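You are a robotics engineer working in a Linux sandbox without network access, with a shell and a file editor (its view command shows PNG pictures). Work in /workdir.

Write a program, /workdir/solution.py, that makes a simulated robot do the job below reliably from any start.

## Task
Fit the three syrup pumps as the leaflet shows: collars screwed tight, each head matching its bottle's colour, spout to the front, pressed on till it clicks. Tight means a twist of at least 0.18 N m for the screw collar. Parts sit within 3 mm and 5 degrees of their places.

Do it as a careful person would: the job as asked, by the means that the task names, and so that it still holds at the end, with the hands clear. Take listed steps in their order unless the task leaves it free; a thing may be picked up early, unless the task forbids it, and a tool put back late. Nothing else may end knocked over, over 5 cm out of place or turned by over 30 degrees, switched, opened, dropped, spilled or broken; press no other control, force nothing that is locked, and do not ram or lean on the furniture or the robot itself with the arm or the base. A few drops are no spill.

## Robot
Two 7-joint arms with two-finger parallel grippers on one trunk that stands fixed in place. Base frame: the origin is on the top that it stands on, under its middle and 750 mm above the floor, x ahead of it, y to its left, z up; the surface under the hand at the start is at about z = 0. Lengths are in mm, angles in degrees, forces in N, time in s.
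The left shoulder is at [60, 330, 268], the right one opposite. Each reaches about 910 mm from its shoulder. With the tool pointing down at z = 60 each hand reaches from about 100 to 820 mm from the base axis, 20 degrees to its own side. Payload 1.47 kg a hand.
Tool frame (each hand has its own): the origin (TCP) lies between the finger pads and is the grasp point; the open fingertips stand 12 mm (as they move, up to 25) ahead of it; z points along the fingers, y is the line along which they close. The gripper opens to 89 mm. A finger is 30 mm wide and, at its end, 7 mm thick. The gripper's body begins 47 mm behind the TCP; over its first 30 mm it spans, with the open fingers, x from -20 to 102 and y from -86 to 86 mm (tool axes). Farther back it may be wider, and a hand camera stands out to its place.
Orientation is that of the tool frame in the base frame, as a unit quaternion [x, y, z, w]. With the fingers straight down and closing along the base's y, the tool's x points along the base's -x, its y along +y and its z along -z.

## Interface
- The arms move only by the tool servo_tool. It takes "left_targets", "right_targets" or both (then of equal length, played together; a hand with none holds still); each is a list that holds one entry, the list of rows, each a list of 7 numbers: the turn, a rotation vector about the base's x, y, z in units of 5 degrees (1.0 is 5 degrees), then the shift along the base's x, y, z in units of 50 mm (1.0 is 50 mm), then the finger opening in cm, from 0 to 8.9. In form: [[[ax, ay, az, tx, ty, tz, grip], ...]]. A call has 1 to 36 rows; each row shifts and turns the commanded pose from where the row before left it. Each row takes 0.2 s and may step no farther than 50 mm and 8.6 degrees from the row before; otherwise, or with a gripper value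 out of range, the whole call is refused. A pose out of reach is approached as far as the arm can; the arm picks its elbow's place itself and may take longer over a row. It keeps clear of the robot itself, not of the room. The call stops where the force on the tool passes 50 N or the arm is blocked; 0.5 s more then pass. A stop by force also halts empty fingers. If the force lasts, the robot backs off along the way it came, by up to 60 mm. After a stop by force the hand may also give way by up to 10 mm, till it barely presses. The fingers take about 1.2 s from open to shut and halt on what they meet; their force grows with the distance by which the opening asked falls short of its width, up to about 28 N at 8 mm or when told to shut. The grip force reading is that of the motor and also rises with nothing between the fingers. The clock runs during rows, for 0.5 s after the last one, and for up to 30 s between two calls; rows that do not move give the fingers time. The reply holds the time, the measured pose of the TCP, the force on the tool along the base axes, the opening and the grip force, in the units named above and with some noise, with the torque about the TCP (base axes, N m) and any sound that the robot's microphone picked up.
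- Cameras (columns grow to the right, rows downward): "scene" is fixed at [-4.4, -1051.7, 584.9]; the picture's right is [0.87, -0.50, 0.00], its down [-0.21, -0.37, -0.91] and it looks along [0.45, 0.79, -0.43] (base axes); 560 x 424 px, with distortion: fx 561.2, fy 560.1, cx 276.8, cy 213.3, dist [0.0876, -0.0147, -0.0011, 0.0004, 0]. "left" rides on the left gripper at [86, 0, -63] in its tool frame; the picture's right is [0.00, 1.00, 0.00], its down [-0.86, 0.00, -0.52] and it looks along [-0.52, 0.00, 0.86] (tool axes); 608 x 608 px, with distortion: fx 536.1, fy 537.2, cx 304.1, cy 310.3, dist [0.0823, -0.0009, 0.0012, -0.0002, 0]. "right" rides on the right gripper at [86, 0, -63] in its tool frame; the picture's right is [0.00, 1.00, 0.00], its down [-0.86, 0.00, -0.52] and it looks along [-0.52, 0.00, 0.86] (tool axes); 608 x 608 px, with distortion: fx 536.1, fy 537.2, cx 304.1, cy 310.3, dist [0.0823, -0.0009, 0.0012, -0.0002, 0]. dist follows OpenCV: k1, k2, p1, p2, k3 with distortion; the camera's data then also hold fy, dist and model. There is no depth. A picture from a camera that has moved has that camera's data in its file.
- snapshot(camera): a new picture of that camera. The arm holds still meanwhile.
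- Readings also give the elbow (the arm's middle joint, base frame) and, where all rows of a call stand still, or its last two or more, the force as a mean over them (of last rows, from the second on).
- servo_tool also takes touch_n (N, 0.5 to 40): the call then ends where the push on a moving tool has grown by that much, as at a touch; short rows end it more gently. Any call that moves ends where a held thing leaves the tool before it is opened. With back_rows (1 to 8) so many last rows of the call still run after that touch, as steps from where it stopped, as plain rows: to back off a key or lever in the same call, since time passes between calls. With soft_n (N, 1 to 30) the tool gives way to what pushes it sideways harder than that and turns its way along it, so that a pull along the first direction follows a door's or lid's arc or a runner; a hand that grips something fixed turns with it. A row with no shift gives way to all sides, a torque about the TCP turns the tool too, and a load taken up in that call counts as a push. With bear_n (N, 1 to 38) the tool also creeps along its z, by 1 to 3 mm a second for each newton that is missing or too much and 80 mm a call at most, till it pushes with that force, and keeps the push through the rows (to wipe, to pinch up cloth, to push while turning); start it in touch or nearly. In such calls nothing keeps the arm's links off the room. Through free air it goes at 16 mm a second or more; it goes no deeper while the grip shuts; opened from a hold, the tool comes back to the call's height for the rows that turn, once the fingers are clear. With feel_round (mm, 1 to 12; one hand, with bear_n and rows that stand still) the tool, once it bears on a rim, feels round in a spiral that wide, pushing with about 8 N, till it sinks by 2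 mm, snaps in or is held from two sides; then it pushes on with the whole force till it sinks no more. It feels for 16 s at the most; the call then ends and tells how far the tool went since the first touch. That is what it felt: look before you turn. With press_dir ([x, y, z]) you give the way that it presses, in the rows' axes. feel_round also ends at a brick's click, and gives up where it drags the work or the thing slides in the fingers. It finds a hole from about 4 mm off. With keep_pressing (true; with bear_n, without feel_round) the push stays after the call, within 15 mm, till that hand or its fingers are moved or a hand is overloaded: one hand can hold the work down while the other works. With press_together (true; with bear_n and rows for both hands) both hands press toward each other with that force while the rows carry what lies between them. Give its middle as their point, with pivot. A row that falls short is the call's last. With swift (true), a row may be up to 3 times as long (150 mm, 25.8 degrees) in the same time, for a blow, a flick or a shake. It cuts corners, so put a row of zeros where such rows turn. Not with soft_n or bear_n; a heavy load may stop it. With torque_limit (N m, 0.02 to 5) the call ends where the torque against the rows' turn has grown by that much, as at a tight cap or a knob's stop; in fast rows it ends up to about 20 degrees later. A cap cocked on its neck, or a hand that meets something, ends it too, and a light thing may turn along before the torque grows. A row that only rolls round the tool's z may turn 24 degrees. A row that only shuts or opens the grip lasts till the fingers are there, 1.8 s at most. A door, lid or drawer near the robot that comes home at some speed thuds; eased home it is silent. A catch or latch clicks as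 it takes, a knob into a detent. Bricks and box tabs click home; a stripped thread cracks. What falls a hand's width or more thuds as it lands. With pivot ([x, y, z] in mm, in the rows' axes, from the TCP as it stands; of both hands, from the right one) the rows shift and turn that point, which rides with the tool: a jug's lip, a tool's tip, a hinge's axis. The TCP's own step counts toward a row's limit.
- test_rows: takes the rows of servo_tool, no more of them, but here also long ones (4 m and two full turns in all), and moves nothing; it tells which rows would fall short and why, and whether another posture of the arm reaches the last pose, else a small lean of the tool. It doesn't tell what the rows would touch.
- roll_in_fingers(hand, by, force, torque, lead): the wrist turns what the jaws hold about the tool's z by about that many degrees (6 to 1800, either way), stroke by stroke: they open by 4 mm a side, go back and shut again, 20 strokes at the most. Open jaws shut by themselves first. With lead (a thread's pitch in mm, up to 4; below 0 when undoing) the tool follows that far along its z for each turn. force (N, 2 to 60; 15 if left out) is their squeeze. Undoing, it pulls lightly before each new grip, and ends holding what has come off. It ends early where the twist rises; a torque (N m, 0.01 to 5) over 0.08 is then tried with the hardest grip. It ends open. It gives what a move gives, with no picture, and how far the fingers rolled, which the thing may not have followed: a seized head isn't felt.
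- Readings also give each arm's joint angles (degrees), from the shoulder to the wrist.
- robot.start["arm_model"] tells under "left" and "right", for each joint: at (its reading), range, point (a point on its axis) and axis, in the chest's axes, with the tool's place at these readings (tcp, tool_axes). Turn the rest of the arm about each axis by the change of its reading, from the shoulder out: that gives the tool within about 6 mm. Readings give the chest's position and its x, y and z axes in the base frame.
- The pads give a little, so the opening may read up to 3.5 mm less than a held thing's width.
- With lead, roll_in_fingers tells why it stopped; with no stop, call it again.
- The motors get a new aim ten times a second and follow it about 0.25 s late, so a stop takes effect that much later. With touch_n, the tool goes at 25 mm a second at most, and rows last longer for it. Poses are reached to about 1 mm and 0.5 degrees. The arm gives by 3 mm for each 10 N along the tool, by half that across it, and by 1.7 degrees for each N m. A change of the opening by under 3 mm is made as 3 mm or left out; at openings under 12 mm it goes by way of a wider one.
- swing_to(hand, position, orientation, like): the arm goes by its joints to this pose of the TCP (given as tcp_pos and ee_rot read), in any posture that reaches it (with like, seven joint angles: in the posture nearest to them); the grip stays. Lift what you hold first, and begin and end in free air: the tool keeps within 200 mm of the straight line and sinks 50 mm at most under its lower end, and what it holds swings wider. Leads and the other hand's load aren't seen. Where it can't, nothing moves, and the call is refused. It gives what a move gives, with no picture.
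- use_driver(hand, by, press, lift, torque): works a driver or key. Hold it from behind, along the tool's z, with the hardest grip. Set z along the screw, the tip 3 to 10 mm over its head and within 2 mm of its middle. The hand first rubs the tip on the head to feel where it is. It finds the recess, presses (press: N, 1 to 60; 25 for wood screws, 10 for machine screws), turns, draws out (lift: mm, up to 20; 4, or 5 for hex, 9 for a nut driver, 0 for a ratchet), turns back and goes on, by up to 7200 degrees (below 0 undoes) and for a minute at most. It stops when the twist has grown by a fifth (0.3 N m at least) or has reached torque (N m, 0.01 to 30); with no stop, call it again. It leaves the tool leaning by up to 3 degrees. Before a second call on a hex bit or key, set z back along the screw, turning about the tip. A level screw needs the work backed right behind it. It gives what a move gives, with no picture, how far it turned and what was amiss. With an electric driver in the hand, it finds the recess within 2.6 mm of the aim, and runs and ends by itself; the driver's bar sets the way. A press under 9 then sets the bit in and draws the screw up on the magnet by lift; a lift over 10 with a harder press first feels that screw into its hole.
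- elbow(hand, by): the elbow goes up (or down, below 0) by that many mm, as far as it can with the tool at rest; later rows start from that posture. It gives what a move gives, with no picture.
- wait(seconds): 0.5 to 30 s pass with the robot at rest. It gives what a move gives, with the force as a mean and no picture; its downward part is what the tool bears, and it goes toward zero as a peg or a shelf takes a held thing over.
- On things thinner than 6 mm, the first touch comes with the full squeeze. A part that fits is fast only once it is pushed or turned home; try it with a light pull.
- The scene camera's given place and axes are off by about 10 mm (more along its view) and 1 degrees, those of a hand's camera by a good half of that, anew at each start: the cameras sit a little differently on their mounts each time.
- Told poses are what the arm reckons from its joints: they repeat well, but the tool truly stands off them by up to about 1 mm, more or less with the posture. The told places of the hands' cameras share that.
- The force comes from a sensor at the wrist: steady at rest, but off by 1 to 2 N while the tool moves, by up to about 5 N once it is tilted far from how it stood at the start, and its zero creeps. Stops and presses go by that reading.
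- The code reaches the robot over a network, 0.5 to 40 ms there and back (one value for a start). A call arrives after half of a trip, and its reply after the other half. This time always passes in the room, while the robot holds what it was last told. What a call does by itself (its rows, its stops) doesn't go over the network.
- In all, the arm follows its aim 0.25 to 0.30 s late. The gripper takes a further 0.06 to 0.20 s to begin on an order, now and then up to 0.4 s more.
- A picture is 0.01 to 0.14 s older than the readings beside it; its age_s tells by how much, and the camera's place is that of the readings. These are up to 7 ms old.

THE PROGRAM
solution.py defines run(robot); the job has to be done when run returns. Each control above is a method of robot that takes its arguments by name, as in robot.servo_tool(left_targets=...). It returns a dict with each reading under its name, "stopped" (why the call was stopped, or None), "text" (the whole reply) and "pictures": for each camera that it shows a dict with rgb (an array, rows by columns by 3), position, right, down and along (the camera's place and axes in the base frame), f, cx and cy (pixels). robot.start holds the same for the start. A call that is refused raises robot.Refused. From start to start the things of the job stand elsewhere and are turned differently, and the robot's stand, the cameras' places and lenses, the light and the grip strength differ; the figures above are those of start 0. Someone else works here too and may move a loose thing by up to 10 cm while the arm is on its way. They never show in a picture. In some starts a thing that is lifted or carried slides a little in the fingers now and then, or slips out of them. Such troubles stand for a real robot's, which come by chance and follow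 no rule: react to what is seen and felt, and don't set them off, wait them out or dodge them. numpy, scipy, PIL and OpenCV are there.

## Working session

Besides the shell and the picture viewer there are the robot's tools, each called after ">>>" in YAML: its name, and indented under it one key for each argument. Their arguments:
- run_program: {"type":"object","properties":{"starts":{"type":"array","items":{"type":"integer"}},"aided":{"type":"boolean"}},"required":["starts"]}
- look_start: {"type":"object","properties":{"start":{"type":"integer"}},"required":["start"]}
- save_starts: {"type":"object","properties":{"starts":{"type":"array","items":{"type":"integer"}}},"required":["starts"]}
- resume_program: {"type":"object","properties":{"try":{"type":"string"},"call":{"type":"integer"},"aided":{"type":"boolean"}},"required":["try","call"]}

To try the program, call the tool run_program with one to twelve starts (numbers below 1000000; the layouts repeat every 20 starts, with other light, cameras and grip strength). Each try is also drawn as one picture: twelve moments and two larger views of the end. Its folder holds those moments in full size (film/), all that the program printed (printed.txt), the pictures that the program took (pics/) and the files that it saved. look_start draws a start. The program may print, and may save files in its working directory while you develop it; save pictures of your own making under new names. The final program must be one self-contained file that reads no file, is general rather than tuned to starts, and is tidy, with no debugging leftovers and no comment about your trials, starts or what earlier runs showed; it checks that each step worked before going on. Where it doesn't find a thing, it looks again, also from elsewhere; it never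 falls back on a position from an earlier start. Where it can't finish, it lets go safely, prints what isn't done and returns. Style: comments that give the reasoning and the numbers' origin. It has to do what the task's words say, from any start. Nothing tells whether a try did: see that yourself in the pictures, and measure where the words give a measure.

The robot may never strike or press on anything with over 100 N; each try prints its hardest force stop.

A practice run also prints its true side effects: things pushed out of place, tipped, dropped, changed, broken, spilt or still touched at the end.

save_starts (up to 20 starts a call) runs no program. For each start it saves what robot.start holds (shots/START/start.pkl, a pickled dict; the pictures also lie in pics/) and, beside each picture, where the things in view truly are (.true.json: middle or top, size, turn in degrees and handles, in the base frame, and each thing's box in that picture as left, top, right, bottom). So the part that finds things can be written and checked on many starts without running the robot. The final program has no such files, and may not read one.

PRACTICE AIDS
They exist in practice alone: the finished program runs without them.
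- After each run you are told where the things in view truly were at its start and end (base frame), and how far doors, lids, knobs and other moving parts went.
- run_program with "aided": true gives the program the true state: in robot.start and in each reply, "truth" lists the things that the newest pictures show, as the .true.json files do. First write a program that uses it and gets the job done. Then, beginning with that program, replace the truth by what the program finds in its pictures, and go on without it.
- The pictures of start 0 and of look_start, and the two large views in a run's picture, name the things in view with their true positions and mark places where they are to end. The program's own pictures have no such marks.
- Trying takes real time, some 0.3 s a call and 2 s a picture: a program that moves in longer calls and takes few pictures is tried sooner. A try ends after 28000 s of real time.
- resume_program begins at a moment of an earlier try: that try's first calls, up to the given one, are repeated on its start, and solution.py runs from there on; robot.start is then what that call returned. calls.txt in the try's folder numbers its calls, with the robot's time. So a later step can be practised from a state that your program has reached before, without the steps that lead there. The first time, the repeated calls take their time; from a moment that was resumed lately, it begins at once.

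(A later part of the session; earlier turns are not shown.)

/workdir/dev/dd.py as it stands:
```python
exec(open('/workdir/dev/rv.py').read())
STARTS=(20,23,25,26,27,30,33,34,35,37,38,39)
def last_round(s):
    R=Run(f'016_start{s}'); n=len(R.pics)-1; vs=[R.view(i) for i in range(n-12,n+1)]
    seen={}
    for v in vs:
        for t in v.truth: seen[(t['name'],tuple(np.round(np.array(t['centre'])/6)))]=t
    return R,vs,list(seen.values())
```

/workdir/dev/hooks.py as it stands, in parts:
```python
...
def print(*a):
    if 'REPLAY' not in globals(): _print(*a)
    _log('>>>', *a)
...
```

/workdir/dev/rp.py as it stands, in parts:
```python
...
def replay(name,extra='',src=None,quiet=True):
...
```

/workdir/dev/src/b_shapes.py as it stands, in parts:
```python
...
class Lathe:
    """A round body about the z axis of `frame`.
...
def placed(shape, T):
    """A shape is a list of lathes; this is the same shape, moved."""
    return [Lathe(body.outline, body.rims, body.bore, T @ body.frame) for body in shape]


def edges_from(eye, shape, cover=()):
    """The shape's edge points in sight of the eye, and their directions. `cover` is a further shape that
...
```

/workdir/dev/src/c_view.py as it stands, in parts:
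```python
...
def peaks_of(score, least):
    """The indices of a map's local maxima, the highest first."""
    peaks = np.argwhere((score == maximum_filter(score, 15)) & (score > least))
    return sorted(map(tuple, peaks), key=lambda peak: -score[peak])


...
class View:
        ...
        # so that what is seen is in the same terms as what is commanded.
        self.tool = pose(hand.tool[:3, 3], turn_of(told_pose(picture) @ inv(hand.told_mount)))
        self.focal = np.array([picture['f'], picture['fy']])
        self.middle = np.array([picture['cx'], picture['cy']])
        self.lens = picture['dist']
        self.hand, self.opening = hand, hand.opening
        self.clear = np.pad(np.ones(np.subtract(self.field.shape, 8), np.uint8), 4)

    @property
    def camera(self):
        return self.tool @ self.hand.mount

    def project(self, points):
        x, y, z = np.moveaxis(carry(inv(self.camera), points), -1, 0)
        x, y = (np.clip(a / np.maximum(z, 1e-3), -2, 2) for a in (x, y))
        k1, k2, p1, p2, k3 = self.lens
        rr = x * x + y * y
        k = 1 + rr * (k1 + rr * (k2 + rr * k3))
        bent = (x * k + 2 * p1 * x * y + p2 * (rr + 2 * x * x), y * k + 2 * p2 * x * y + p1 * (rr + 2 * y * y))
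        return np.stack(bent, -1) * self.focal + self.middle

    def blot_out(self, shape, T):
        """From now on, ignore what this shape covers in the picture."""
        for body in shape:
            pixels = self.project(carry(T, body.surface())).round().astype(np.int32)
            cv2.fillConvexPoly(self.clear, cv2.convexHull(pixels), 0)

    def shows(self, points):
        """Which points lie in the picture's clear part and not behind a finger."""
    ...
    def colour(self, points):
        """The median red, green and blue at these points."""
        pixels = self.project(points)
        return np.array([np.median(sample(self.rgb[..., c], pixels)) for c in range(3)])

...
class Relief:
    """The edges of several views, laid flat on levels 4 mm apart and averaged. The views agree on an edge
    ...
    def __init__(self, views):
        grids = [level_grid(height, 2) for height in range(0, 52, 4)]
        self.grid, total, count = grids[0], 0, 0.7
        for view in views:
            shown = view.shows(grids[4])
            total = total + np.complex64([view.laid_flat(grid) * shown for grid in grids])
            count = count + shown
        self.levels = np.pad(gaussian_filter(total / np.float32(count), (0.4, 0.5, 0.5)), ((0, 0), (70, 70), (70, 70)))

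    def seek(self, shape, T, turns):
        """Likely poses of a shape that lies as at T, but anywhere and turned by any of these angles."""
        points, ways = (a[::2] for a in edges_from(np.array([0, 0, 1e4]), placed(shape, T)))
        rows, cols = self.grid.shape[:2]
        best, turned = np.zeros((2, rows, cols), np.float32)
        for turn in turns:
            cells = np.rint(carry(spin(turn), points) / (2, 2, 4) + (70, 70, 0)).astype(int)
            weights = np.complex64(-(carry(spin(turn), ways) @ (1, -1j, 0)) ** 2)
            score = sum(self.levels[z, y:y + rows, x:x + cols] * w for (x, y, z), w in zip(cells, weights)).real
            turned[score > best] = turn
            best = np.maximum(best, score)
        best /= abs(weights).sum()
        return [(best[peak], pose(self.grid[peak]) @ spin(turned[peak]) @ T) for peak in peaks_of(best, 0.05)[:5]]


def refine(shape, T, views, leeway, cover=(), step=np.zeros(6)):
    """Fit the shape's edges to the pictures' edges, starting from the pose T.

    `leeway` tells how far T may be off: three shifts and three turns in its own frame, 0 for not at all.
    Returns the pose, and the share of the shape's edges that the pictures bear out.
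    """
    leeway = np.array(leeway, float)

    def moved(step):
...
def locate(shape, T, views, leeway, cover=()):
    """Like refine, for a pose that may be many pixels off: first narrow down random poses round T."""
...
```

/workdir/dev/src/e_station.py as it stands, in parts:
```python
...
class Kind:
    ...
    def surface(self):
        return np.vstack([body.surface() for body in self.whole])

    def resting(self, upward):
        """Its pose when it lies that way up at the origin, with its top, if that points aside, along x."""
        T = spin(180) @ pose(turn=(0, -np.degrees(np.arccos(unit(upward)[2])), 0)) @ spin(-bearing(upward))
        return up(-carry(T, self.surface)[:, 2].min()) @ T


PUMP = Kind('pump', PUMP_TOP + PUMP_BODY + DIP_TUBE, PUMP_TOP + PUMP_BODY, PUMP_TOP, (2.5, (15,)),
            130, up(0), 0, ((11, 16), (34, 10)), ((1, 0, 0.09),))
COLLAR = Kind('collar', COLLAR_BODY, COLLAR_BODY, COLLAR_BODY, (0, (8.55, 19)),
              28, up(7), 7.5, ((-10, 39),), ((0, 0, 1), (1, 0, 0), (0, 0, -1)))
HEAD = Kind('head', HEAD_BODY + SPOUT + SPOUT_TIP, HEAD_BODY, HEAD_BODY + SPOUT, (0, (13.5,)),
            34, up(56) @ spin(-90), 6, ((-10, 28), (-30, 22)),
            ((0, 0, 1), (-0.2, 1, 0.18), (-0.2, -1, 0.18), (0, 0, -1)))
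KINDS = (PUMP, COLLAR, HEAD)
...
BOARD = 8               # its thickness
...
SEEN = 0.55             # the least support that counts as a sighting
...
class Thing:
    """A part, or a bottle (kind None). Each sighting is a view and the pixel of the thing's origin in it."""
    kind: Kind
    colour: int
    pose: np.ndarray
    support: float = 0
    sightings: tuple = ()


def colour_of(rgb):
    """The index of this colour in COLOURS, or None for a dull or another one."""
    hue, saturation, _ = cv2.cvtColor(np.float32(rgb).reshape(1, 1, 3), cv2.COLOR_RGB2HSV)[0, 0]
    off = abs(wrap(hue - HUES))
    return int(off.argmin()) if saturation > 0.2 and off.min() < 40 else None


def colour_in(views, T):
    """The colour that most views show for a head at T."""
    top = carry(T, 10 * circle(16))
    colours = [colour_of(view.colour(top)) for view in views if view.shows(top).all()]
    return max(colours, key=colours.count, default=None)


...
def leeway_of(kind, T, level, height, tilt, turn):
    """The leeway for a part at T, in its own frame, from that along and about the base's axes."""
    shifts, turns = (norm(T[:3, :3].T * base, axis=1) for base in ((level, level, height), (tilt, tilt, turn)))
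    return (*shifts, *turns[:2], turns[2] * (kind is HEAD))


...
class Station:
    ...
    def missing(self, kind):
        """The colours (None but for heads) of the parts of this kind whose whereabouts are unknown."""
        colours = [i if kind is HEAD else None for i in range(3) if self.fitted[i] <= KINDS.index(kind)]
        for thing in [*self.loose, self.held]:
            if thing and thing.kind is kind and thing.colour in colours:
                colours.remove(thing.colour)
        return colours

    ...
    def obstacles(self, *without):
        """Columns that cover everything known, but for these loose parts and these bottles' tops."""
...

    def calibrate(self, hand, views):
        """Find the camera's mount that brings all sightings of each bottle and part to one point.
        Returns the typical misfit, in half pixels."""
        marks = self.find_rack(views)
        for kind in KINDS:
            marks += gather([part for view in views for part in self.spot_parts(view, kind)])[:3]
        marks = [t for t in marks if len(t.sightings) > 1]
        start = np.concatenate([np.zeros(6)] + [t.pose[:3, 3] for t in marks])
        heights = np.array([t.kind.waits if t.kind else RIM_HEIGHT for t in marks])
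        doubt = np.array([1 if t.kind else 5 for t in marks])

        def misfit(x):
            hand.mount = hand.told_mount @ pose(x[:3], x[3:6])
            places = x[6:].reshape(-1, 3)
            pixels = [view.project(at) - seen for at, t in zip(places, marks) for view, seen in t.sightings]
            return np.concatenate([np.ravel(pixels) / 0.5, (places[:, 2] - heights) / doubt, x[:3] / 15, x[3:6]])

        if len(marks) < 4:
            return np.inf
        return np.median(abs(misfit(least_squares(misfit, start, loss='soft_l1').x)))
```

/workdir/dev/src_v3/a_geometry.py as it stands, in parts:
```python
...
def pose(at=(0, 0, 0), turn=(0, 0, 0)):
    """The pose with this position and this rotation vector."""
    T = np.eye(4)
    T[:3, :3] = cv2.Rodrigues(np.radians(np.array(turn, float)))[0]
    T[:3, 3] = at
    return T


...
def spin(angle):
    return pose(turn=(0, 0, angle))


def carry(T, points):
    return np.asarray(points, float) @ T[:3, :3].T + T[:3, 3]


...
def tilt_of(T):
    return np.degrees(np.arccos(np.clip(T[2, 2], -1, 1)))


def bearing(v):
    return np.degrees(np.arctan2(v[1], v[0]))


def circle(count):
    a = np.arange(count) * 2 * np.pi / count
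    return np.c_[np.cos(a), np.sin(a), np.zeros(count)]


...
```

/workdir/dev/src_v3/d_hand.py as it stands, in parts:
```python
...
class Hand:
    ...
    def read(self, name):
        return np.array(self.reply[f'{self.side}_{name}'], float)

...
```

```bash
cd /workdir/dev; python3 - <<'E'
p='src/c_view.py'; s=open(p).read()
a=s.index('    def seek('); b=s.index('def refine(')
s=s[:a]+'''    def seek(self, shape, T, turns):
        """Likely poses of a shape that lies as at T, but anywhere and turned by any of these angles."""
        points, ways = (a[::2] for a in edges_from(np.array([0, 0, 1e4]), placed(shape, T)))
        quarters = (points[:, :2] > np.median(points[:, :2], axis=0)) @ (1, 2)
        rows, cols = self.grid.shape[:2]
        best, turned = np.zeros((2, rows, cols), np.float32)
        for turn in turns:
            cells = np.rint(carry(spin(turn), points) / (2, 2, 4) + (70, 70, 0)).astype(int)
            weights = np.complex64(-(carry(spin(turn), ways) @ (1, -1j, 0)) ** 2)
            scores = np.zeros((4, rows, cols), np.float32)
            for (x, y, z), weight, quarter in zip(cells, weights, quarters):
                scores[quarter] += (self.levels[z, y:y + rows, x:x + cols] * weight).real
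            # All quarters of the shape must agree; the board's long edges suit only one side of it.
            score = scores.clip(0).prod(0) ** 0.25 * 4 / abs(weights).sum()
            turned[score > best] = turn
            best = np.maximum(best, score)
        return [(best[peak], pose(self.grid[peak]) @ spin(turned[peak]) @ T) for peak in peaks_of(best, 0.05)[:5]]


'''+s[b:]
open(p,'w').write(s)
E
sed -i 's/\[:14\]:/[:8]:/; s/print(.start.,s,.blot.*/print("start",s)/' t18.py
export OMP_NUM_THREADS=1 OPENBLAS_NUM_THREADS=1; python3 t18.py 25 35 > /tmp/a.txt & python3 t18.py 37 27 > /tmp/b.txt; wait; cat /tmp/a.txt /tmp/b.txt | cut -c1-110
```

```text
start 25
  TRUE syrup pump [622.0, 135.0, 11.0] 84
  TRUE screw collar [-113.0, 353.0, 19.0] 87
  TRUE pump head [385.0, -369.0, 17.0] 80
  TRUE screw collar [225.0, -96.0, 18.0] 0
  TRUE pump head [256.0, -237.0, 21.0] 180
  TRUE screw collar [688.0, -1333.0, 20.0] 90
  TRUE pump head [321.0, -348.0, 21.0] 180
  pump seek 5.4
     0.24 [621.75 132.64  11.53] tilt 85 floor 0 <- syrup pump 84 d 2
     0.18 [621.48 135.27  19.53] tilt 85 floor 8 <- syrup pump 84 d 9
     0.16 [ 483.32 -470.18   11.53] tilt 85 floor 0 
     0.15 [ 495.75 -224.64   11.53] tilt 85 floor 0 
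     0.15 [406.25  51.36  11.53] tilt 85 floor 0 
     0.15 [ 564.57 -480.73   19.53] tilt 85 floor 8 
     0.14 [404.25  53.36  19.53] tilt 85 floor 8 
     0.14 [ 313.62 -390.43   11.53] tilt 85 floor 0 
  collar seek 1.2
     0.46 [226. -96.  18.] tilt 0 floor 8 <- screw collar 0 d 1
     0.40 [ 514.  -590.    27.5] tilt 90 floor 8 
     0.40 [226. -96.  18.] tilt 180 floor 8 <- screw collar 0 d 1
     0.39 [ 514.  -590.    27.5] tilt 90 floor 8 
     0.38 [ 516.  -626.    27.5] tilt 90 floor 8 
     0.38 [ 516.  -632.    19.5] tilt 90 floor 0 
  head seek 6.9
     0.37 [ 385.18 -369.44   17.4 ] tilt 80 floor 8 <- pump head 80 d 1
     0.35 [ 256.01 -237.1    21.  ] tilt 180 floor 8 <- pump head 180 d 0
     0.29 [ 321.22 -349.08   21.  ] tilt 180 floor 8 <- pump head 180 d 1
     0.28 [ 383.18 -367.44    9.4 ] tilt 80 floor 0 <- pump head 80 d 8
     0.24 [ 318.52 -351.8    17.4 ] tilt 80 floor 8 <- pump head 180 d 6
     0.23 [ 253.18 -239.44   17.4 ] tilt 80 floor 8 <- pump head 180 d 5
     0.22 [419.8  197.86   9.4 ] tilt 80 floor 0 
start 35
  TRUE pump head [317.0, -102.0, 21.0] 180
  TRUE screw collar [216.0, -48.0, 28.0] 90
  TRUE pump head [462.0, -105.0, 13.0] 0
  TRUE pump head [265.0, -346.0, 14.0] 77
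  pump seek 5.7
     0.15 [ 484.68 -370.18   19.53] tilt 85 floor 8 
     0.15 [ 478.04 -370.36   11.53] tilt 85 floor 0 
     0.14 [ 495.96 -416.36   19.53] tilt 85 floor 8 
     0.14 [ 491.32 -416.18   11.53] tilt 85 floor 0 
     0.14 [401.01 -63.67  19.53] tilt 85 floor 8 
     0.13 [ 455.96 -507.64   11.53] tilt 85 floor 0 
     0.13 [ 444.04 -217.64   11.53] tilt 85 floor 0 
     0.13 [ 682.57 -200.73   11.53] tilt 85 floor 0 
  collar seek 1.3
     0.36 [215.   -48.66  27.5 ] tilt 90 floor 8 <- screw collar 90 d 1
     0.31 [ 490.  -472.    27.5] tilt 90 floor 8 
     0.31 [ 488.  -476.    19.5] tilt 90 floor 0 
     0.29 [440.  192.   19.5] tilt 90 floor 0 
     0.29 [328.95 -94.05  19.5 ] tilt 90 floor 0 <- pump head 180 d 14
     0.28 [ 506.  -580.    19.5] tilt 90 floor 0 
     0.28 [ 506.  -576.    27.5] tilt 90 floor 8 
  head seek 7.5
     0.44 [ 461.29 -105.88   13.  ] tilt 0 floor 0 <- pump head 0 d 1
     0.39 [ 316.82 -101.36   21.  ] tilt 180 floor 8 <- pump head 180 d 1
     0.31 [ 266.66 -346.08   17.4 ] tilt 80 floor 8 <- pump head 77 d 4
     0.30 [ 459.29 -103.88   21.  ] tilt 0 floor 8 <- pump head 0 d 9
     0.29 [ 316.24 -107.21   17.4 ] tilt 80 floor 8 <- pump head 180 d 6
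start 37
  TRUE screw collar [176.0, -663.0, -731.0] 90
  TRUE pump head [536.0, -168.0, 14.0] 139
  TRUE pump head [361.0, -413.0, 14.0] 77
  TRUE screw collar [248.0, -200.0, 28.0] 90
  TRUE pump head [322.0, -206.0, 21.0] 180
  pump seek 5.7
     0.15 [ 491.96 -466.36   11.53] tilt 85 floor 0 
     0.14 [ 433.43 -122.61   19.53] tilt 85 floor 8 
     0.14 [ 431.43 -122.61   11.53] tilt 85 floor 0 
     0.14 [ 494.68 -221.82   11.53] tilt 85 floor 0 
     0.14 [ 646.52 -219.27   11.53] tilt 85 floor 0 
     0.14 [ 484.04 -426.36   11.53] tilt 85 floor 0 
     0.13 [ 502.84 -410.72   19.53] tilt 85 floor 8 
     0.12 [199.75 166.64  19.53] tilt 85 floor 8 
  collar seek 1.4
     0.38 [ 516.  -586.    27.5] tilt 90 floor 8 
     0.36 [ 516.  -622.    27.5] tilt 90 floor 8 
     0.36 [ 518.  -586.    27.5] tilt 90 floor 8 
     0.36 [ 516.  -624.    27.5] tilt 90 floor 8 
  head seek 7.3
     0.35 [ 361.45 -415.26   17.4 ] tilt 80 floor 8 <- pump head 77 d 4
     0.31 [ 320.66 -206.99   21.  ] tilt 180 floor 8 <- pump head 180 d 2
     0.28 [ 359.45 -413.26    9.4 ] tilt 80 floor 0 <- pump head 77 d 5
     0.23 [ 315.37 -206.76    9.4 ] tilt 80 floor 0 <- pump head 180 d 13
     0.23 [ 470.83 -173.43    9.4 ] tilt 80 floor 0 
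     0.21 [ 534.95 -167.33   13.  ] tilt 0 floor 0 <- pump head 139 d 2
start 27
  TRUE pump head [369.0, -353.0, 17.0] 80
  TRUE screw collar [214.0, -108.0, 18.0] 0
  TRUE pump head [615.0, -182.0, 9.0] 80
  TRUE screw collar [299.0, -152.0, 28.0] 90
  TRUE pump head [460.0, -206.0, 13.0] 0
  pump seek 5.9
     0.18 [ 503.85 -206.     11.53] tilt 85 floor 0 
     0.16 [ 503.85 -204.     19.53] tilt 85 floor 8 
     0.15 [ 470.68 -110.18   11.53] tilt 85 floor 0 
     0.14 [ 482.68 -530.18   11.53] tilt 85 floor 0 
     0.14 [ 172.84 -162.72   11.53] tilt 85 floor 0 
     0.14 [ 292.04 -478.36   11.53] tilt 85 floor 0 
     0.13 [ 470.04 -112.36   19.53] tilt 85 floor 8 
     0.13 [ 176.84 -156.72   19.53] tilt 85 floor 8 
  collar seek 1.4
     0.44 [ 214. -108.   18.] tilt 0 floor 8 <- screw collar 0 d 0
     0.37 [ 522.  -606.    27.5] tilt 90 floor 8 
     0.37 [ 216. -108.   18.] tilt 180 floor 8 <- screw collar 0 d 2
     0.35 [ 500.  -592.    19.5] tilt 90 floor 0 
     0.34 [ 520.  -606.    27.5] tilt 90 floor 8 
     0.34 [ 500.  -590.    27.5] tilt 90 floor 8 
  head seek 7.2
     0.36 [ 459. -206.   13.] tilt 0 floor 0 <- pump head 0 d 1
     0.34 [ 370.2 -353.2   17.4] tilt 80 floor 8 <- pump head 80 d 1
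     0.28 [ 615.98 -182.16    9.4 ] tilt 80 floor 0 <- pump head 80 d 1
     0.27 [ 459.18 -203.36   21.  ] tilt 0 floor 8 <- pump head 0 d 8
     0.23 [ 611.98 -182.16   17.4 ] tilt 80 floor 8 <- pump head 80 d 9
     0.22 [458.56 114.14   9.4 ] tilt 80 floor 0 
     0.22 [ 370.2 -353.2    9.4] tilt 80 floor 0 <- pump head 80 d 8
```

```bash
cd /workdir/dev; python3 - <<'E'
p='src/c_view.py'; s=open(p).read()
s=s.replace("self.grid, total, count = grids[0], 0, 0.7","self.grid, total, count = grids[0], 0, 1")
s=s.replace("        self.levels = np.pad(gaussian_filter(total / np.float32(count), (0.4, 0.5, 0.5)), ((0, 0), (70, 70), (70, 70)))",
"        total = gaussian_filter(total / np.sqrt(count, dtype=np.float32), (0.4, 0.5, 0.5))\n        self.levels = np.pad(total, ((0, 0), (70, 70), (70, 70)))")
open(p,'w').write(s)
p='src/e_station.py'; s=open(p).read()
s=s.replace('''    def calibrate(self''','''    def find_fallen(self, views):
        """Find missing parts that lie anyhow on the board or the table. Spoils the views for anything else."""
        for view, (x, y, top, radius) in itertools.product(views, self.obstacles()):
            view.blot_out([Lathe([(radius - 3, 20), (radius - 3, np.clip(top, 21, 250))])], pose((x, y, 0)))
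        relief = Relief(views)
        for kind in filter(self.missing, KINDS):
            guesses, things = [], []
            for upward, floor, half in itertools.product(kind.rests, (0, BOARD), (0, 180)):
                turns = np.arange(half, half + 180, 400 / kind.size)        # steps that move its ends by 3.5 mm
                guesses += relief.seek(kind.whole, up(floor) @ kind.resting(upward), turns)
            for _, T in sorted(guesses, key=lambda guess: -guess[0])[:20]:
                shown = [view for view in views if view.shows(carry(T, kind.surface[::20])).mean() > 0.6]
                if len(shown) > 1:
                    T, support = locate(kind.whole, T, shown[:5], leeway_of(kind, T, 2, 2, 5, 4))
                    things.append(Thing(kind, colour_in(shown, T) if kind is HEAD else None, T, support))
            self.guessed = things
            for thing in sorted(things, key=lambda t: -t.support):
                if thing.support > SEEN and thing.colour in self.missing(kind) and all(norm(thing.middle - t.middle) > 20 for t in self.loose):
                    self.loose.append(thing)

    def calibrate(self''')
s=s.replace('''    def resting(self''','''    @property
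    def size(self):
        return np.ptp(self.surface, axis=0).max()

    def resting(self''')
s=s.replace('''    sightings: tuple = ()
''','''    sightings: tuple = ()

    @property
    def middle(self):
        return carry(self.pose, self.kind.surface.mean(0))
''')
s=s.replace('''    top = carry(T, 10 * circle(16))
    colours = [colour_of(view.colour(top)) for view in views if view.shows(top).all()]''','''    core = carry(T, 9 * circle(16) - (0, 0, 5))
    colours = [colour_of(view.colour(core)) for view in views if view.shows(core).mean() > 0.7]''')
open(p,'w').write(s)
E
cat > t18.py <<'E'
exec(open('/workdir/dev/dd.py').read())
NAME={'syrup pump':PUMP,'screw collar':COLLAR,'pump head':HEAD}
MID={PUMP:(0,0,-38),COLLAR:(0,0,-10),HEAD:(19,0,-13)}
for s in map(int,sys.argv[1:]):
    R,vs,ts=last_round(s); S=R.job.station; S.rack=R.racks[0]
    S.places[PUMP]=[np.array([float(x) for x in m.split()])[:2] for m in re.findall(r'pump None \[(.*?)\]',R.text)[:3]]
    t0=time.time(); S.find_fallen(vs); print('start',s,round(time.time()-t0))
    left=list(S.loose)
    for t in ts:
        if t['name'] in NAME and 0<t['centre'][2]<60:
            f=[x for x in left if x.kind is NAME[t['name']] and norm(carry(x.pose,MID[x.kind])-t['centre'])<15]
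            print('  ',t['name'],t['centre'],t['tilt'],t['yaw'],'->',*[f'{carry(x.pose,MID[x.kind])-t["centre"]} tilt {tilt_of(x.pose):.0f} axis {bearing(x.pose[:3,2]):.0f} col {x.colour} s {x.support:.2f}' for x in f] or ['MISSED'])
            for x in f: left.remove(x)
    for x in left: print('   FALSE',x.kind.name,x.pose[:3,3],round(tilt_of(x.pose)),x.colour,round(x.support,2))
    sys.stdout.flush()
E
export OMP_NUM_THREADS=1 OPENBLAS_NUM_THREADS=1; python3 t18.py 20 23 25 26 27 30 > /tmp/a.txt 2>&1 & python3 t18.py 33 34 35 37 38 39 > /tmp/b.txt 2>&1; wait; cat /tmp/a.txt /tmp/b.txt | cut -c1-150
```

```text
start 20 70
   pump head [137.0, -110.0, 9.0] 80 -27.0 -> [-1.15  1.28 -0.63] tilt 80 axis -79 col 0 s 0.82
   pump head [123.0, -172.0, 9.0] 80 -99.0 -> MISSED
   screw collar [255.0, -278.0, 18.0] 0 38.0 -> [ 0.08  0.   -1.89] tilt 0 axis 100 col None s 0.89
   pump head [163.0, -411.0, 21.0] 180 115.0 -> [ 0.07 -0.44 -0.8 ] tilt 179 axis -173 col 2 s 0.86
start 23 70
   screw collar [213.0, 108.0, 18.0] 180 132.0 -> [ 0.25  0.76 -0.31] tilt 179 axis 145 col None s 0.90
   pump head [314.0, -275.0, 21.0] 0 -84.0 -> [ 0.42 -0.31 -0.54] tilt 2 axis 174 col 0 s 0.76
   screw collar [231.0, -58.0, 18.0] 0 -90.0 -> [ 0.64  0.09 -0.62] tilt 0 axis -33 col None s 0.86
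   pump head [262.0, -25.0, 17.0] 80 146.0 -> [-0.6   0.22  0.08] tilt 80 axis 18 col 1 s 0.87
   pump head [362.0, -206.0, 33.0] 80 -76.0 -> MISSED
start 25 68
   syrup pump [622.0, 135.0, 11.0] 84 57.0 -> MISSED
   screw collar [-113.0, 353.0, 19.0] 87 128.0 -> MISSED
   pump head [385.0, -369.0, 17.0] 80 141.0 -> [-0.36 -0.32 -0.34] tilt 81 axis 13 col 0 s 0.73
   screw collar [225.0, -96.0, 18.0] 0 -84.0 -> [ 0.16 -0.26 -0.99] tilt 2 axis 0 col None s 0.87
   pump head [256.0, -237.0, 21.0] 180 3.0 -> [ 0.21 -0.78 -0.03] tilt 179 axis 109 col 1 s 0.85
   screw collar [688.0, -1333.0, 20.0] 90 115.0 -> MISSED
   pump head [321.0, -348.0, 21.0] 180 60.0 -> [-0.07 -0.9   0.53] tilt 179 axis 164 col 2 s 0.86
start 26 72
   screw collar [236.0, 68.0, 18.0] 0 -90.0 -> [-0.26 -0.06 -0.73] tilt 1 axis -25 col None s 0.90
   pump head [388.0, -227.0, 17.0] 80 6.0 -> [-0.65  0.38  0.13] tilt 81 axis -45 col 0 s 0.78
   screw collar [219.0, -42.0, 18.0] 0 -131.0 -> [ 0.04 -0.39 -0.85] tilt 1 axis -3 col None s 0.92
   pump head [286.0, -92.0, 17.0] 80 11.0 -> [-0.13  0.27  0.45] tilt 80 axis -40 col 1 s 0.79
   screw collar [254.0, -147.0, 18.0] 0 -11.0 -> [-0.23  0.33 -0.44] tilt 1 axis -171 col None s 0.91
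   pump head [418.0, -256.0, 21.0] 0 -27.0 -> [ 0.27 -0.14 -0.78] tilt 1 axis -67 col 2 s 0.77
start 27 75
   pump head [369.0, -353.0, 17.0] 80 41.0 -> [0.18 1.12 0.27] tilt 80 axis -88 col 0 s 0.84
   screw collar [214.0, -108.0, 18.0] 0 -135.0 -> [-0.47  0.34 -1.03] tilt 0 axis 14 col None s 0.92
   pump head [615.0, -182.0, 9.0] 80 -76.0 -> [ 0.46 -0.51 -0.04] tilt 79 axis 155 col 1 s 0.77
   screw collar [299.0, -152.0, 28.0] 90 -45.0 -> [ 0.17  0.21 -0.61] tilt 90 axis 46 col None s 0.78
   pump head [460.0, -206.0, 13.0] 0 -94.0 -> [-0.1   0.4  -0.46] tilt 1 axis 158 col 2 s 0.77
start 30 71
   FALSE collar [260.89 -10.59   6.94] 179 None 0.94
   FALSE collar [ 183.25 -188.05   27.42] 1 None 0.93
   FALSE head [ 295.78 -291.83   23.11] 80 0 0.84
   FALSE head [ 278.72 -232.62   23.36] 80 1 0.81
   FALSE head [ 448.25 -358.41   14.92] 80 2 0.72
start 33 71
   screw collar [260.0, 19.0, 18.0] 180 133.0 -> [ 0.33 -0.11 -1.8 ] tilt 178 axis 112 col None s 0.91
   pump head [245.0, -307.0, 21.0] 0 -143.0 -> [ 0.37 -0.59 -0.95] tilt 2 axis 95 col 0 s 0.82
   screw collar [282.0, -50.0, 18.0] 0 -85.0 -> [ 0.24  0.32 -0.43] tilt 1 axis -168 col None s 0.88
   pump head [86.0, -172.0, 13.0] 180 172.0 -> [-0.67 -0.27 -0.43] tilt 179 axis -135 col 1 s 0.85
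   screw collar [291.0, -180.0, 18.0] 0 -86.0 -> [ 0.7  -0.54 -0.32] tilt 1 axis 150 col None s 0.86
   pump head [362.0, -302.0, 17.0] 80 -118.0 -> [ 0.63 -0.21 -0.36] tilt 79 axis 114 col 2 s 0.80
start 34 70
   screw collar [262.0, 55.0, 18.0] 0 -91.0 -> [-0.17 -0.04 -0.56] tilt 1 axis -35 col None s 0.89
   pump head [244.0, -377.0, 17.0] 80 -115.0 -> [ 0.19 -0.65 -0.27] tilt 81 axis 116 col 0 s 0.85
   screw collar [289.0, -93.0, 18.0] 0 144.0 -> [ 0.41  0.31 -0.65] tilt 1 axis -169 col None s 0.86
   screw collar [228.0, -227.0, 18.0] 0 140.0 -> [ 0.09  0.14 -0.81] tilt 1 axis 125 col None s 0.92
start 35 73
   pump head [317.0, -102.0, 21.0] 180 -83.0 -> [0.72 0.17 1.32] tilt 178 axis 6 col 0 s 0.91
   screw collar [216.0, -48.0, 28.0] 90 -28.0 -> [-0.34 -0.85  0.22] tilt 91 axis 63 col None s 0.81
   pump head [462.0, -105.0, 13.0] 0 -138.0 -> [ 0.07 -0.69 -1.5 ] tilt 3 axis 135 col 1 s 0.72
   pump head [265.0, -346.0, 14.0] 77 96.0 -> [ 0.18 -0.12  1.05] tilt 78 axis 34 col 2 s 0.72
start 37 72
   pump head [536.0, -168.0, 14.0] 139 -109.0 -> MISSED
   pump head [361.0, -413.0, 14.0] 77 77.0 -> [-0.43 -1.02  0.35] tilt 78 axis 14 col 1 s 0.84
   screw collar [248.0, -200.0, 28.0] 90 0.0 -> [-0.51 -0.25 -0.45] tilt 91 axis 91 col None s 0.71
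   pump head [322.0, -206.0, 21.0] 180 -176.0 -> [-0.67 -0.82 -0.27] tilt 179 axis -132 col 2 s 0.90
start 38 73
   pump head [322.0, -448.0, 21.0] 0 -143.0 -> [ 1.17 -0.55  0.28] tilt 2 axis 98 col 0 s 0.81
   screw collar [147.0, -138.0, 16.0] 159 96.0 -> [0.67 0.18 0.08] tilt 159 axis 2 col None s 0.84
   pump head [188.0, -260.0, 21.0] 180 -117.0 -> [ 1.14 -0.    0.85] tilt 179 axis -34 col 1 s 0.85
   pump head [403.0, -411.0, 17.0] 80 11.0 -> [0.45 0.48 0.51] tilt 82 axis -40 col 2 s 0.79
start 39 69
   screw collar [245.0, -77.0, 18.0] 0 -89.0 -> [-0.74 -0.7  -0.57] tilt 1 axis 33 col None s 0.88
   pump head [322.0, -386.0, 21.0] 0 -69.0 -> [-0.39 -0.36 -0.55] tilt 1 axis -133 col 0 s 0.79
   screw collar [254.0, -184.0, 18.0] 0 -42.0 -> [-0.1  -0.6  -0.07] tilt 0 axis 54 col None s 0.93
   pump head [270.0, -328.0, 21.0] 0 -136.0 -> [ 0.08 -0.37 -0.47] tilt 1 axis 78 col 1 s 0.81
   screw collar [202.0, -289.0, 18.0] 0 -176.0 -> [-0.04  0.09 -0.36] tilt 1 axis -143 col None s 0.89
   pump head [520.0, -166.0, 13.0] 0 112.0 -> [-0.65  0.1  -0.49] tilt 2 axis -53 col 2 s 0.71
```

```bash
cd /workdir/dev; grep -c TRUE ../runs/016_start30/printed.txt; cat > t19.py <<'E'
exec(open('/workdir/dev/dd.py').read())
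MID={PUMP:(0,0,-38),COLLAR:(0,0,-10),HEAD:(19,0,-13)}
for s,kind,c in [[(20,HEAD,(123,-172,9)),(25,PUMP,(622,135,11))],[(23,HEAD,(362,-206,33)),(37,HEAD,(536,-168,14))]][int(sys.argv[1])]:
    R,vs,ts=last_round(s); S=R.job.station; S.rack=R.racks[0]; S.fitted=[0,0,0]; c=np.array(c,float)
    S.missing=lambda k: ([0,1,2] if k is HEAD else [None]) if k is kind else []
    print(s,'views before blot',sum(v.shows(c[None]).all() for v in vs))
    S.find_fallen(vs)
    print('after',[round(v.shows(c+10*circle(12)).mean(),1) for v in vs])
    for x in S.guessed:
        d=norm(carry(x.pose,MID[kind])-c)
        if d<40: print('   ',round(d),x.pose[:3,3],round(tilt_of(x.pose)),x.colour,round(x.support,2))
    print(len(S.guessed),[(x.colour,round(x.support,2)) for x in S.guessed])
E
export OMP_NUM_THREADS=1 OPENBLAS_NUM_THREADS=1; python3 t19.py 0 > /tmp/a.txt 2>&1 & python3 t19.py 1 > /tmp/b.txt 2>&1; wait; cat /tmp/a.txt /tmp/b.txt | sed 's/np.float64//g' | cut -c1-250
```

```text
9
20 views before blot 4
after [(1.0), (1.0), (0.0), (0.0), (0.0), (1.0), (0.0), (0.0), (0.0), (1.0), (0.0), (0.0), (0.0)]
20 [(0, 0.82), (2, 0.86), (0, 0.81), (0, 0.36), (2, 0.7), (0, 0.35), (None, 0.32), (None, 0.3), (0, 0.39), (None, 0.29), (None, 0.26), (0, 0.44), (None, 0.27), (None, 0.25), (None, 0.28), (None, 0.27), (None, 0.29), (None, 0.29), (None, 0.21), (None,
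25 views before blot 2
after [(0.0), (0.0), (0.0), (0.6), (0.0), (0.0), (0.0), (0.0), (0.0), (0.0), (0.0), (1.0), (0.0)]
18 [(None, 0.22), (None, 0.31), (None, 0.21), (None, 0.28), (None, 0.3), (None, 0.28), (None, 0.21), (None, 0.21), (None, 0.22), (None, 0.26), (None, 0.28), (None, 0.17), (None, 0.38), (None, 0.17), (None, 0.29), (None, 0.15), (None, 0.21), (None, 0.
23 views before blot 9
after [(1.0), (0.3), (0.0), (0.0), (0.0), (0.0), (0.0), (0.0), (0.8), (0.3), (0.0), (0.0), (1.0)]
20 [(0, 0.76), (1, 0.87), (0, 0.76), (1, 0.86), (0, 0.74), (1, 0.39), (None, 0.35), (0, 0.75), (None, 0.31), (None, 0.28), (1, 0.43), (None, 0.24), (1, 0.4), (None, 0.25), (None, 0.31), (None, 0.36), (1, 0.37), (None, 0.3), (1, 0.39), (1, 0.35)]
37 views before blot 6
after [(1.0), (1.0), (0.0), (0.5), (0.0), (0.0), (0.6), (0.0), (0.0), (0.0), (0.0), (0.0), (1.0)]
    5 [ 516.56 -167.25   -0.87] 168 0 0.42
    6 [ 518.64 -168.53   24.67] 12 0 0.41
    2 [ 519.02 -170.21   -0.65] 176 0 0.42
20 [(2, 0.9), (1, 0.84), (2, 0.4), (2, 0.39), (2, 0.43), (2, 0.67), (2, 0.35), (1, 0.82), (2, 0.9), (2, 0.38), (None, 0.32), (None, 0.32), (1, 0.32), (1, 0.3), (2, 0.39), (None, 0.33), (0, 0.42), (1, 0.29), (0, 0.41), (0, 0.42)]
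```

```bash
cd /workdir/dev; python3 - <<'E'
import lay,numpy as np
for s in range(20):
    ts=lay.things(s); d={}
    for t in ts: d.setdefault(t['name'],[]).append(t)
    b=d['short blue board'][0]; l=d.get('leaflet',[{}])[0]; r=d['syrup rack'][0]
    print(s,'board',b['centre'][:2],b['yaw'],'leaf',l.get('centre'),l.get('yaw'),l.get('size'),'rack',r['centre'][:2],r['yaw'],'heads',[tuple(map(int,t['centre'][:2])) for t in d['pump head']],[k for k in d if k not in('short blue board','leaflet','syrup rack','pump head','syrup pump','screw collar','pump holder')])
E
```

```text
0 board [322.0, -150.0] -90.0 leaf [585.0, -470.0, 133.0] -90.0 [420.0, 193.0, 265.0] rack [373.0, -121.0] -100.0 heads [(333, -392), (233, -364), (423, -390)] []
1 board [310.0, -97.0] -92.0 leaf [585.0, -420.0, 133.0] -90.0 [420.0, 193.0, 265.0] rack [420.0, -102.0] 87.0 heads [(303, -328), (214, -308), (403, -341)] []
2 board [320.0, -5.0] -90.0 leaf [585.0, -320.0, 133.0] -90.0 [420.0, 193.0, 265.0] rack [393.0, -13.0] 76.0 heads [(319, -237), (229, -219), (419, -247)] []
3 board [311.0, -49.0] -91.0 leaf [585.0, -370.0, 133.0] -90.0 [420.0, 193.0, 265.0] rack [376.0, -50.0] -91.0 heads [(307, -280), (217, -261), (407, -292)] []
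4 board [307.0, -136.0] -87.0 leaf [585.0, -470.0, 133.0] -90.0 [420.0, 193.0, 265.0] rack [427.0, -140.0] -177.0 heads [(320, -367), (230, -355), (417, -369)] []
5 board [300.0, -97.0] -88.0 leaf None None None rack [365.0, -95.0] -88.0 heads [(324, -325), (254, -356), (425, -325)] []
6 board [313.0, -8.0] -90.0 leaf [585.0, -320.0, 133.0] -90.0 [420.0, 193.0, 265.0] rack [378.0, -7.0] -90.0 heads [(337, -229), (225, -222), (415, -248)] []
7 board [315.0, -100.0] -90.0 leaf [585.0, -420.0, 133.0] -90.0 [420.0, 193.0, 265.0] rack [386.0, -132.0] 81.0 heads [(337, -332), (226, -314), (416, -341)] []
8 board [315.0, -100.0] -90.0 leaf [585.0, -420.0, 133.0] -90.0 [420.0, 193.0, 265.0] rack [380.0, -100.0] -90.0 heads [(315, -331), (226, -314), (412, -336)] []
9 board [303.0, -104.0] -92.0 leaf [581.0, -406.0, 133.0] -92.0 [420.0, 193.0, 265.0] rack [429.0, -32.0] -168.0 heads [(297, -335), (208, -315), (397, -348)] []
10 board [296.0, -100.0] -92.0 leaf [582.0, -431.0, 133.0] -90.0 [420.0, 193.0, 265.0] rack [361.0, -102.0] -92.0 heads [(289, -331), (200, -311), (389, -344)] []
11 board [299.0, -100.0] -90.0 leaf [578.0, -420.0, 133.0] -90.0 [420.0, 193.0, 265.0] rack [439.0, -66.0] -167.0 heads [(299, -331), (209, -314), (399, -342)] []
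12 board [315.0, -100.0] -90.0 leaf [585.0, -420.0, 133.0] -90.0 [420.0, 193.0, 265.0] rack [437.0, -24.0] 157.0 heads [(315, -331), (232, -296), (415, -341)] []
13 board [294.0, -103.0] -90.0 leaf [587.0, -397.0, 133.0] -91.0 [420.0, 193.0, 265.0] rack [359.0, -103.0] -90.0 heads [(306, -342), (205, -374), (395, -345)] []
14 board [315.0, -100.0] -90.0 leaf [582.0, -421.0, 133.0] -89.0 [420.0, 193.0, 265.0] rack [370.0, -121.0] 99.0 heads [(329, -340), (226, -314), (416, -341)] []
15 board [292.0, -48.0] -91.0 leaf [576.0, -388.0, 133.0] -92.0 [420.0, 193.0, 265.0] rack [438.0, -6.0] -41.0 heads [(289, -290), (222, -283), (401, -315)] []
16 board [303.0, -153.0] -93.0 leaf [585.0, -470.0, 133.0] -90.0 [420.0, 193.0, 265.0] rack [359.0, -186.0] -71.0 heads [(292, -385), (204, -363), (392, -399)] []
17 board [308.0, -107.0] -90.0 leaf [584.0, -440.0, 133.0] -91.0 [420.0, 193.0, 265.0] rack [429.0, -64.0] 159.0 heads [(308, -338), (218, -321), (408, -348)] []
18 board [302.0, -203.0] -91.0 leaf [577.0, -503.0, 133.0] -91.0 [420.0, 193.0, 265.0] rack [367.0, -204.0] -91.0 heads [(317, -443), (208, -415), (398, -446)] []
19 board [317.0, -157.0] -90.0 leaf [585.0, -470.0, 133.0] -90.0 [420.0, 193.0, 265.0] rack [463.0, -116.0] -175.0 heads [(316, -388), (226, -370), (416, -399)] []
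```

View /workdir/start0/pics/000_scene.png

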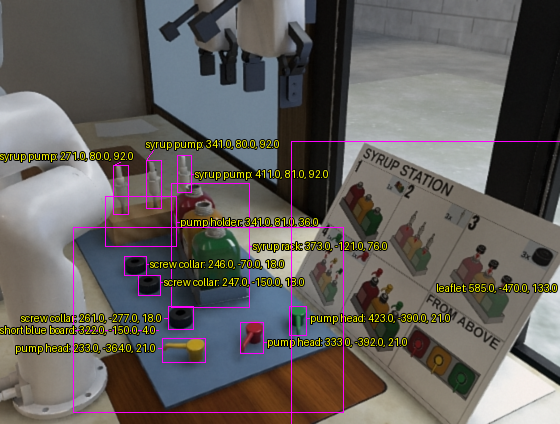

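```bash
cd /workdir/dev; python3 - <<'E'
import re,glob,numpy as np,pickle
for f in sorted(glob.glob('/workdir/runs/017_*/log.txt')+glob.glob('/workdir/runs/014_*/printed.txt')):
    L=open(f).read().split('\n'); out=[]
    log=pickle.load(open(f.rsplit('/',1)[0]+'/replay.pkl','rb'))
    for i,l in enumerate(L):
        m=re.search(r'^\[ *([\d.]+).*lined up \d off \[(.*?)\]',l)
        if m:
            t=float(m[1]); off=[float(x) for x in m[2].split()]
            k=max(j for j,e in enumerate(log) if isinstance(e[2],dict) and e[2].get('clock',1e9)<=t+.01)
            z0=log[k][2]['right_tcp_pos'][2]; z1=log[k+1][2]['right_tcp_pos'][2]
            out.append(f'{off[2]:.0f}:{off[2]-(z0-z1):.1f}({np.hypot(*off[:2]):.1f})')
    print(f.split('/')[3],*out)
E
grep -h "press:\|EXAMINE head" ../runs/017_start16/log.txt | cut -c1-150
```

```text
014_start1 122:0.9(0.3) 122:-1.1(0.2) 122:-0.8(0.1) 59:12.8(0.2) 59:9.9(0.3) 59:10.2(0.2) 16:10.4(0.3) 16:10.3(0.3) 16:8.8(0.2)
014_start11 122:0.4(0.2) 123:0.2(0.5) 122:1.9(0.2) 59:6.5(0.2) 59:8.0(0.2) 59:7.8(0.4) 16:8.8(0.1) 16:7.4(0.3) 16:8.5(0.2)
014_start16 122:-0.2(0.3) 122:55.0(0.3) 122:-0.1(0.6) 59:7.5(0.1) 59:7.7(0.3) 58:13.6(0.8) 16:10.0(0.5) 16:7.6(0.3)
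014_start2 122:0.9(0.3) 122:-0.0(0.2) 122:-0.3(0.2) 59:7.8(0.2) 59:8.2(0.3) 59:8.8(0.3) 16:7.6(0.2) 16:9.9(0.3) 16:7.5(0.3)
014_start4 122:0.1(0.3) 122:0.0(0.6) 122:0.9(1.3) 59:6.6(0.9)
014_start9 122:-0.0(0.2) 122:0.1(0.6) 122:0.7(0.8) 59:7.5(0.2) 59:6.5(0.9) 59:8.3(0.2) 16:8.0(0.2) 16:10.5(0.3) 15:8.2(0.7)
017_start15 122:0.0(0.4) 121:-0.6(0.7) 122:-1.9(0.2) 59:12.9(0.6) 59:26.0(0.5) 59:46.5(0.9) 59:48.1(0.8) 59:46.4(0.3) 59:46.8(0.7) 59:46.7(0.1)
017_start16 123:78.1(0.4) 122:-0.0(0.2) 123:0.9(0.3) 59:7.4(0.3) 59:12.3(0.1) 59:13.6(0.1) 16:10.5(0.8) 16:6.3(0.3) 16:8.8(0.3)
017_start19 122:-0.4(0.3) 122:0.0(0.7) 122:0.7(0.3) 59:7.4(0.9) 59:8.0(0.7) 59:8.0(0.2) 16:9.7(0.6) 16:9.3(0.3) 16:6.6(0.2)
017_start4 122:0.2(0.0) 122:-0.0(0.6) 122:0.7(0.4) 59:7.6(0.2) 59:8.9(0.3) 59:9.2(0.2) 16:9.5(0.2) 16:8.9(0.4) 16:8.2(0.2)
[ 968.2| 1295] press: 15 [328.3 -95.6 212.6] F [-2.82 -2.65 15.5 ] 
[ 998.8| 1343] EXAMINE head 0 off [ 0.56 -0.11  5.81] [  0.17   0.14 -14.26] 0.74 rack yaw -71.0 | true [309.0, -97.0, 191.0] yaw -87.0 tilt 1
[1033.0| 1383] EXAMINE head 0 off [ 0.74 -0.14  6.34] [ 0.22  0.36 -0.03] 0.74 rack yaw -71.0 | true [310.0, -102.0, 191.0] yaw -73.0 tilt 1
[1057.3| 1432] press: 46 [328.7 -95.8 222.8] F [-1.65 -2.33 22.62] snap
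[1074.8| 1450] EXAMINE head 0 off [ 0.64 -0.09  0.16] [-0.07  0.44 -0.14] 0.73 rack yaw -71.1 | true [310.0, -101.0, 185.0] yaw -73.0 tilt 1
[1126.3| 1531] press: 15 [ 368.  -185.9  209.6] F [-1.41 -1.43 15.1 ] 
[1156.9| 1580] EXAMINE head 1 off [-0.35  0.31  4.6 ] [ 0.1   0.07 -0.71] 0.75 rack yaw -71.0 | true [342.0, -192.0, 190.0] yaw -71.0 tilt 1
[1174.8| 1609] press: 46 [ 359.6 -185.   223.8] F [-2.23 -1.29 12.8 ] snap
[1192.3| 1627] EXAMINE head 1 off [-0.55  0.23  1.26] [ 0.35 -0.07  1.46] 0.78 rack yaw -71.1 | true [342.0, -192.0, 186.0] yaw -71.0 tilt 0
[1250.7| 1723] press: 15 [ 387.8 -278.5  212. ] F [-3.09 -0.64 15.46] 
[1276.3| 1768] EXAMINE head 2 off [0.1  0.99 5.31] [-0.98 -0.02 -3.18] 0.7 rack yaw -71.0 | true [373.0, -282.0, 190.0] yaw -73.0 tilt 1
[1310.8| 1805] EXAMINE head 2 off [-0.19  0.97  5.42] [-0.95 -0.09  0.09] 0.75 rack yaw -71.1 | true [373.0, -283.0, 191.0] yaw -69.0 tilt 1
[1330.9| 1842] press: 46 [ 390.7 -274.3  223.2] F [-3.32 -1.14 16.35] snap
[1348.4| 1861] EXAMINE head 2 off [-0.19  0.47  0.32] [0.21 0.17 0.19] 0.72 rack yaw -71.4 | true [373.0, -282.0, 186.0] yaw -70.0 tilt 0
```

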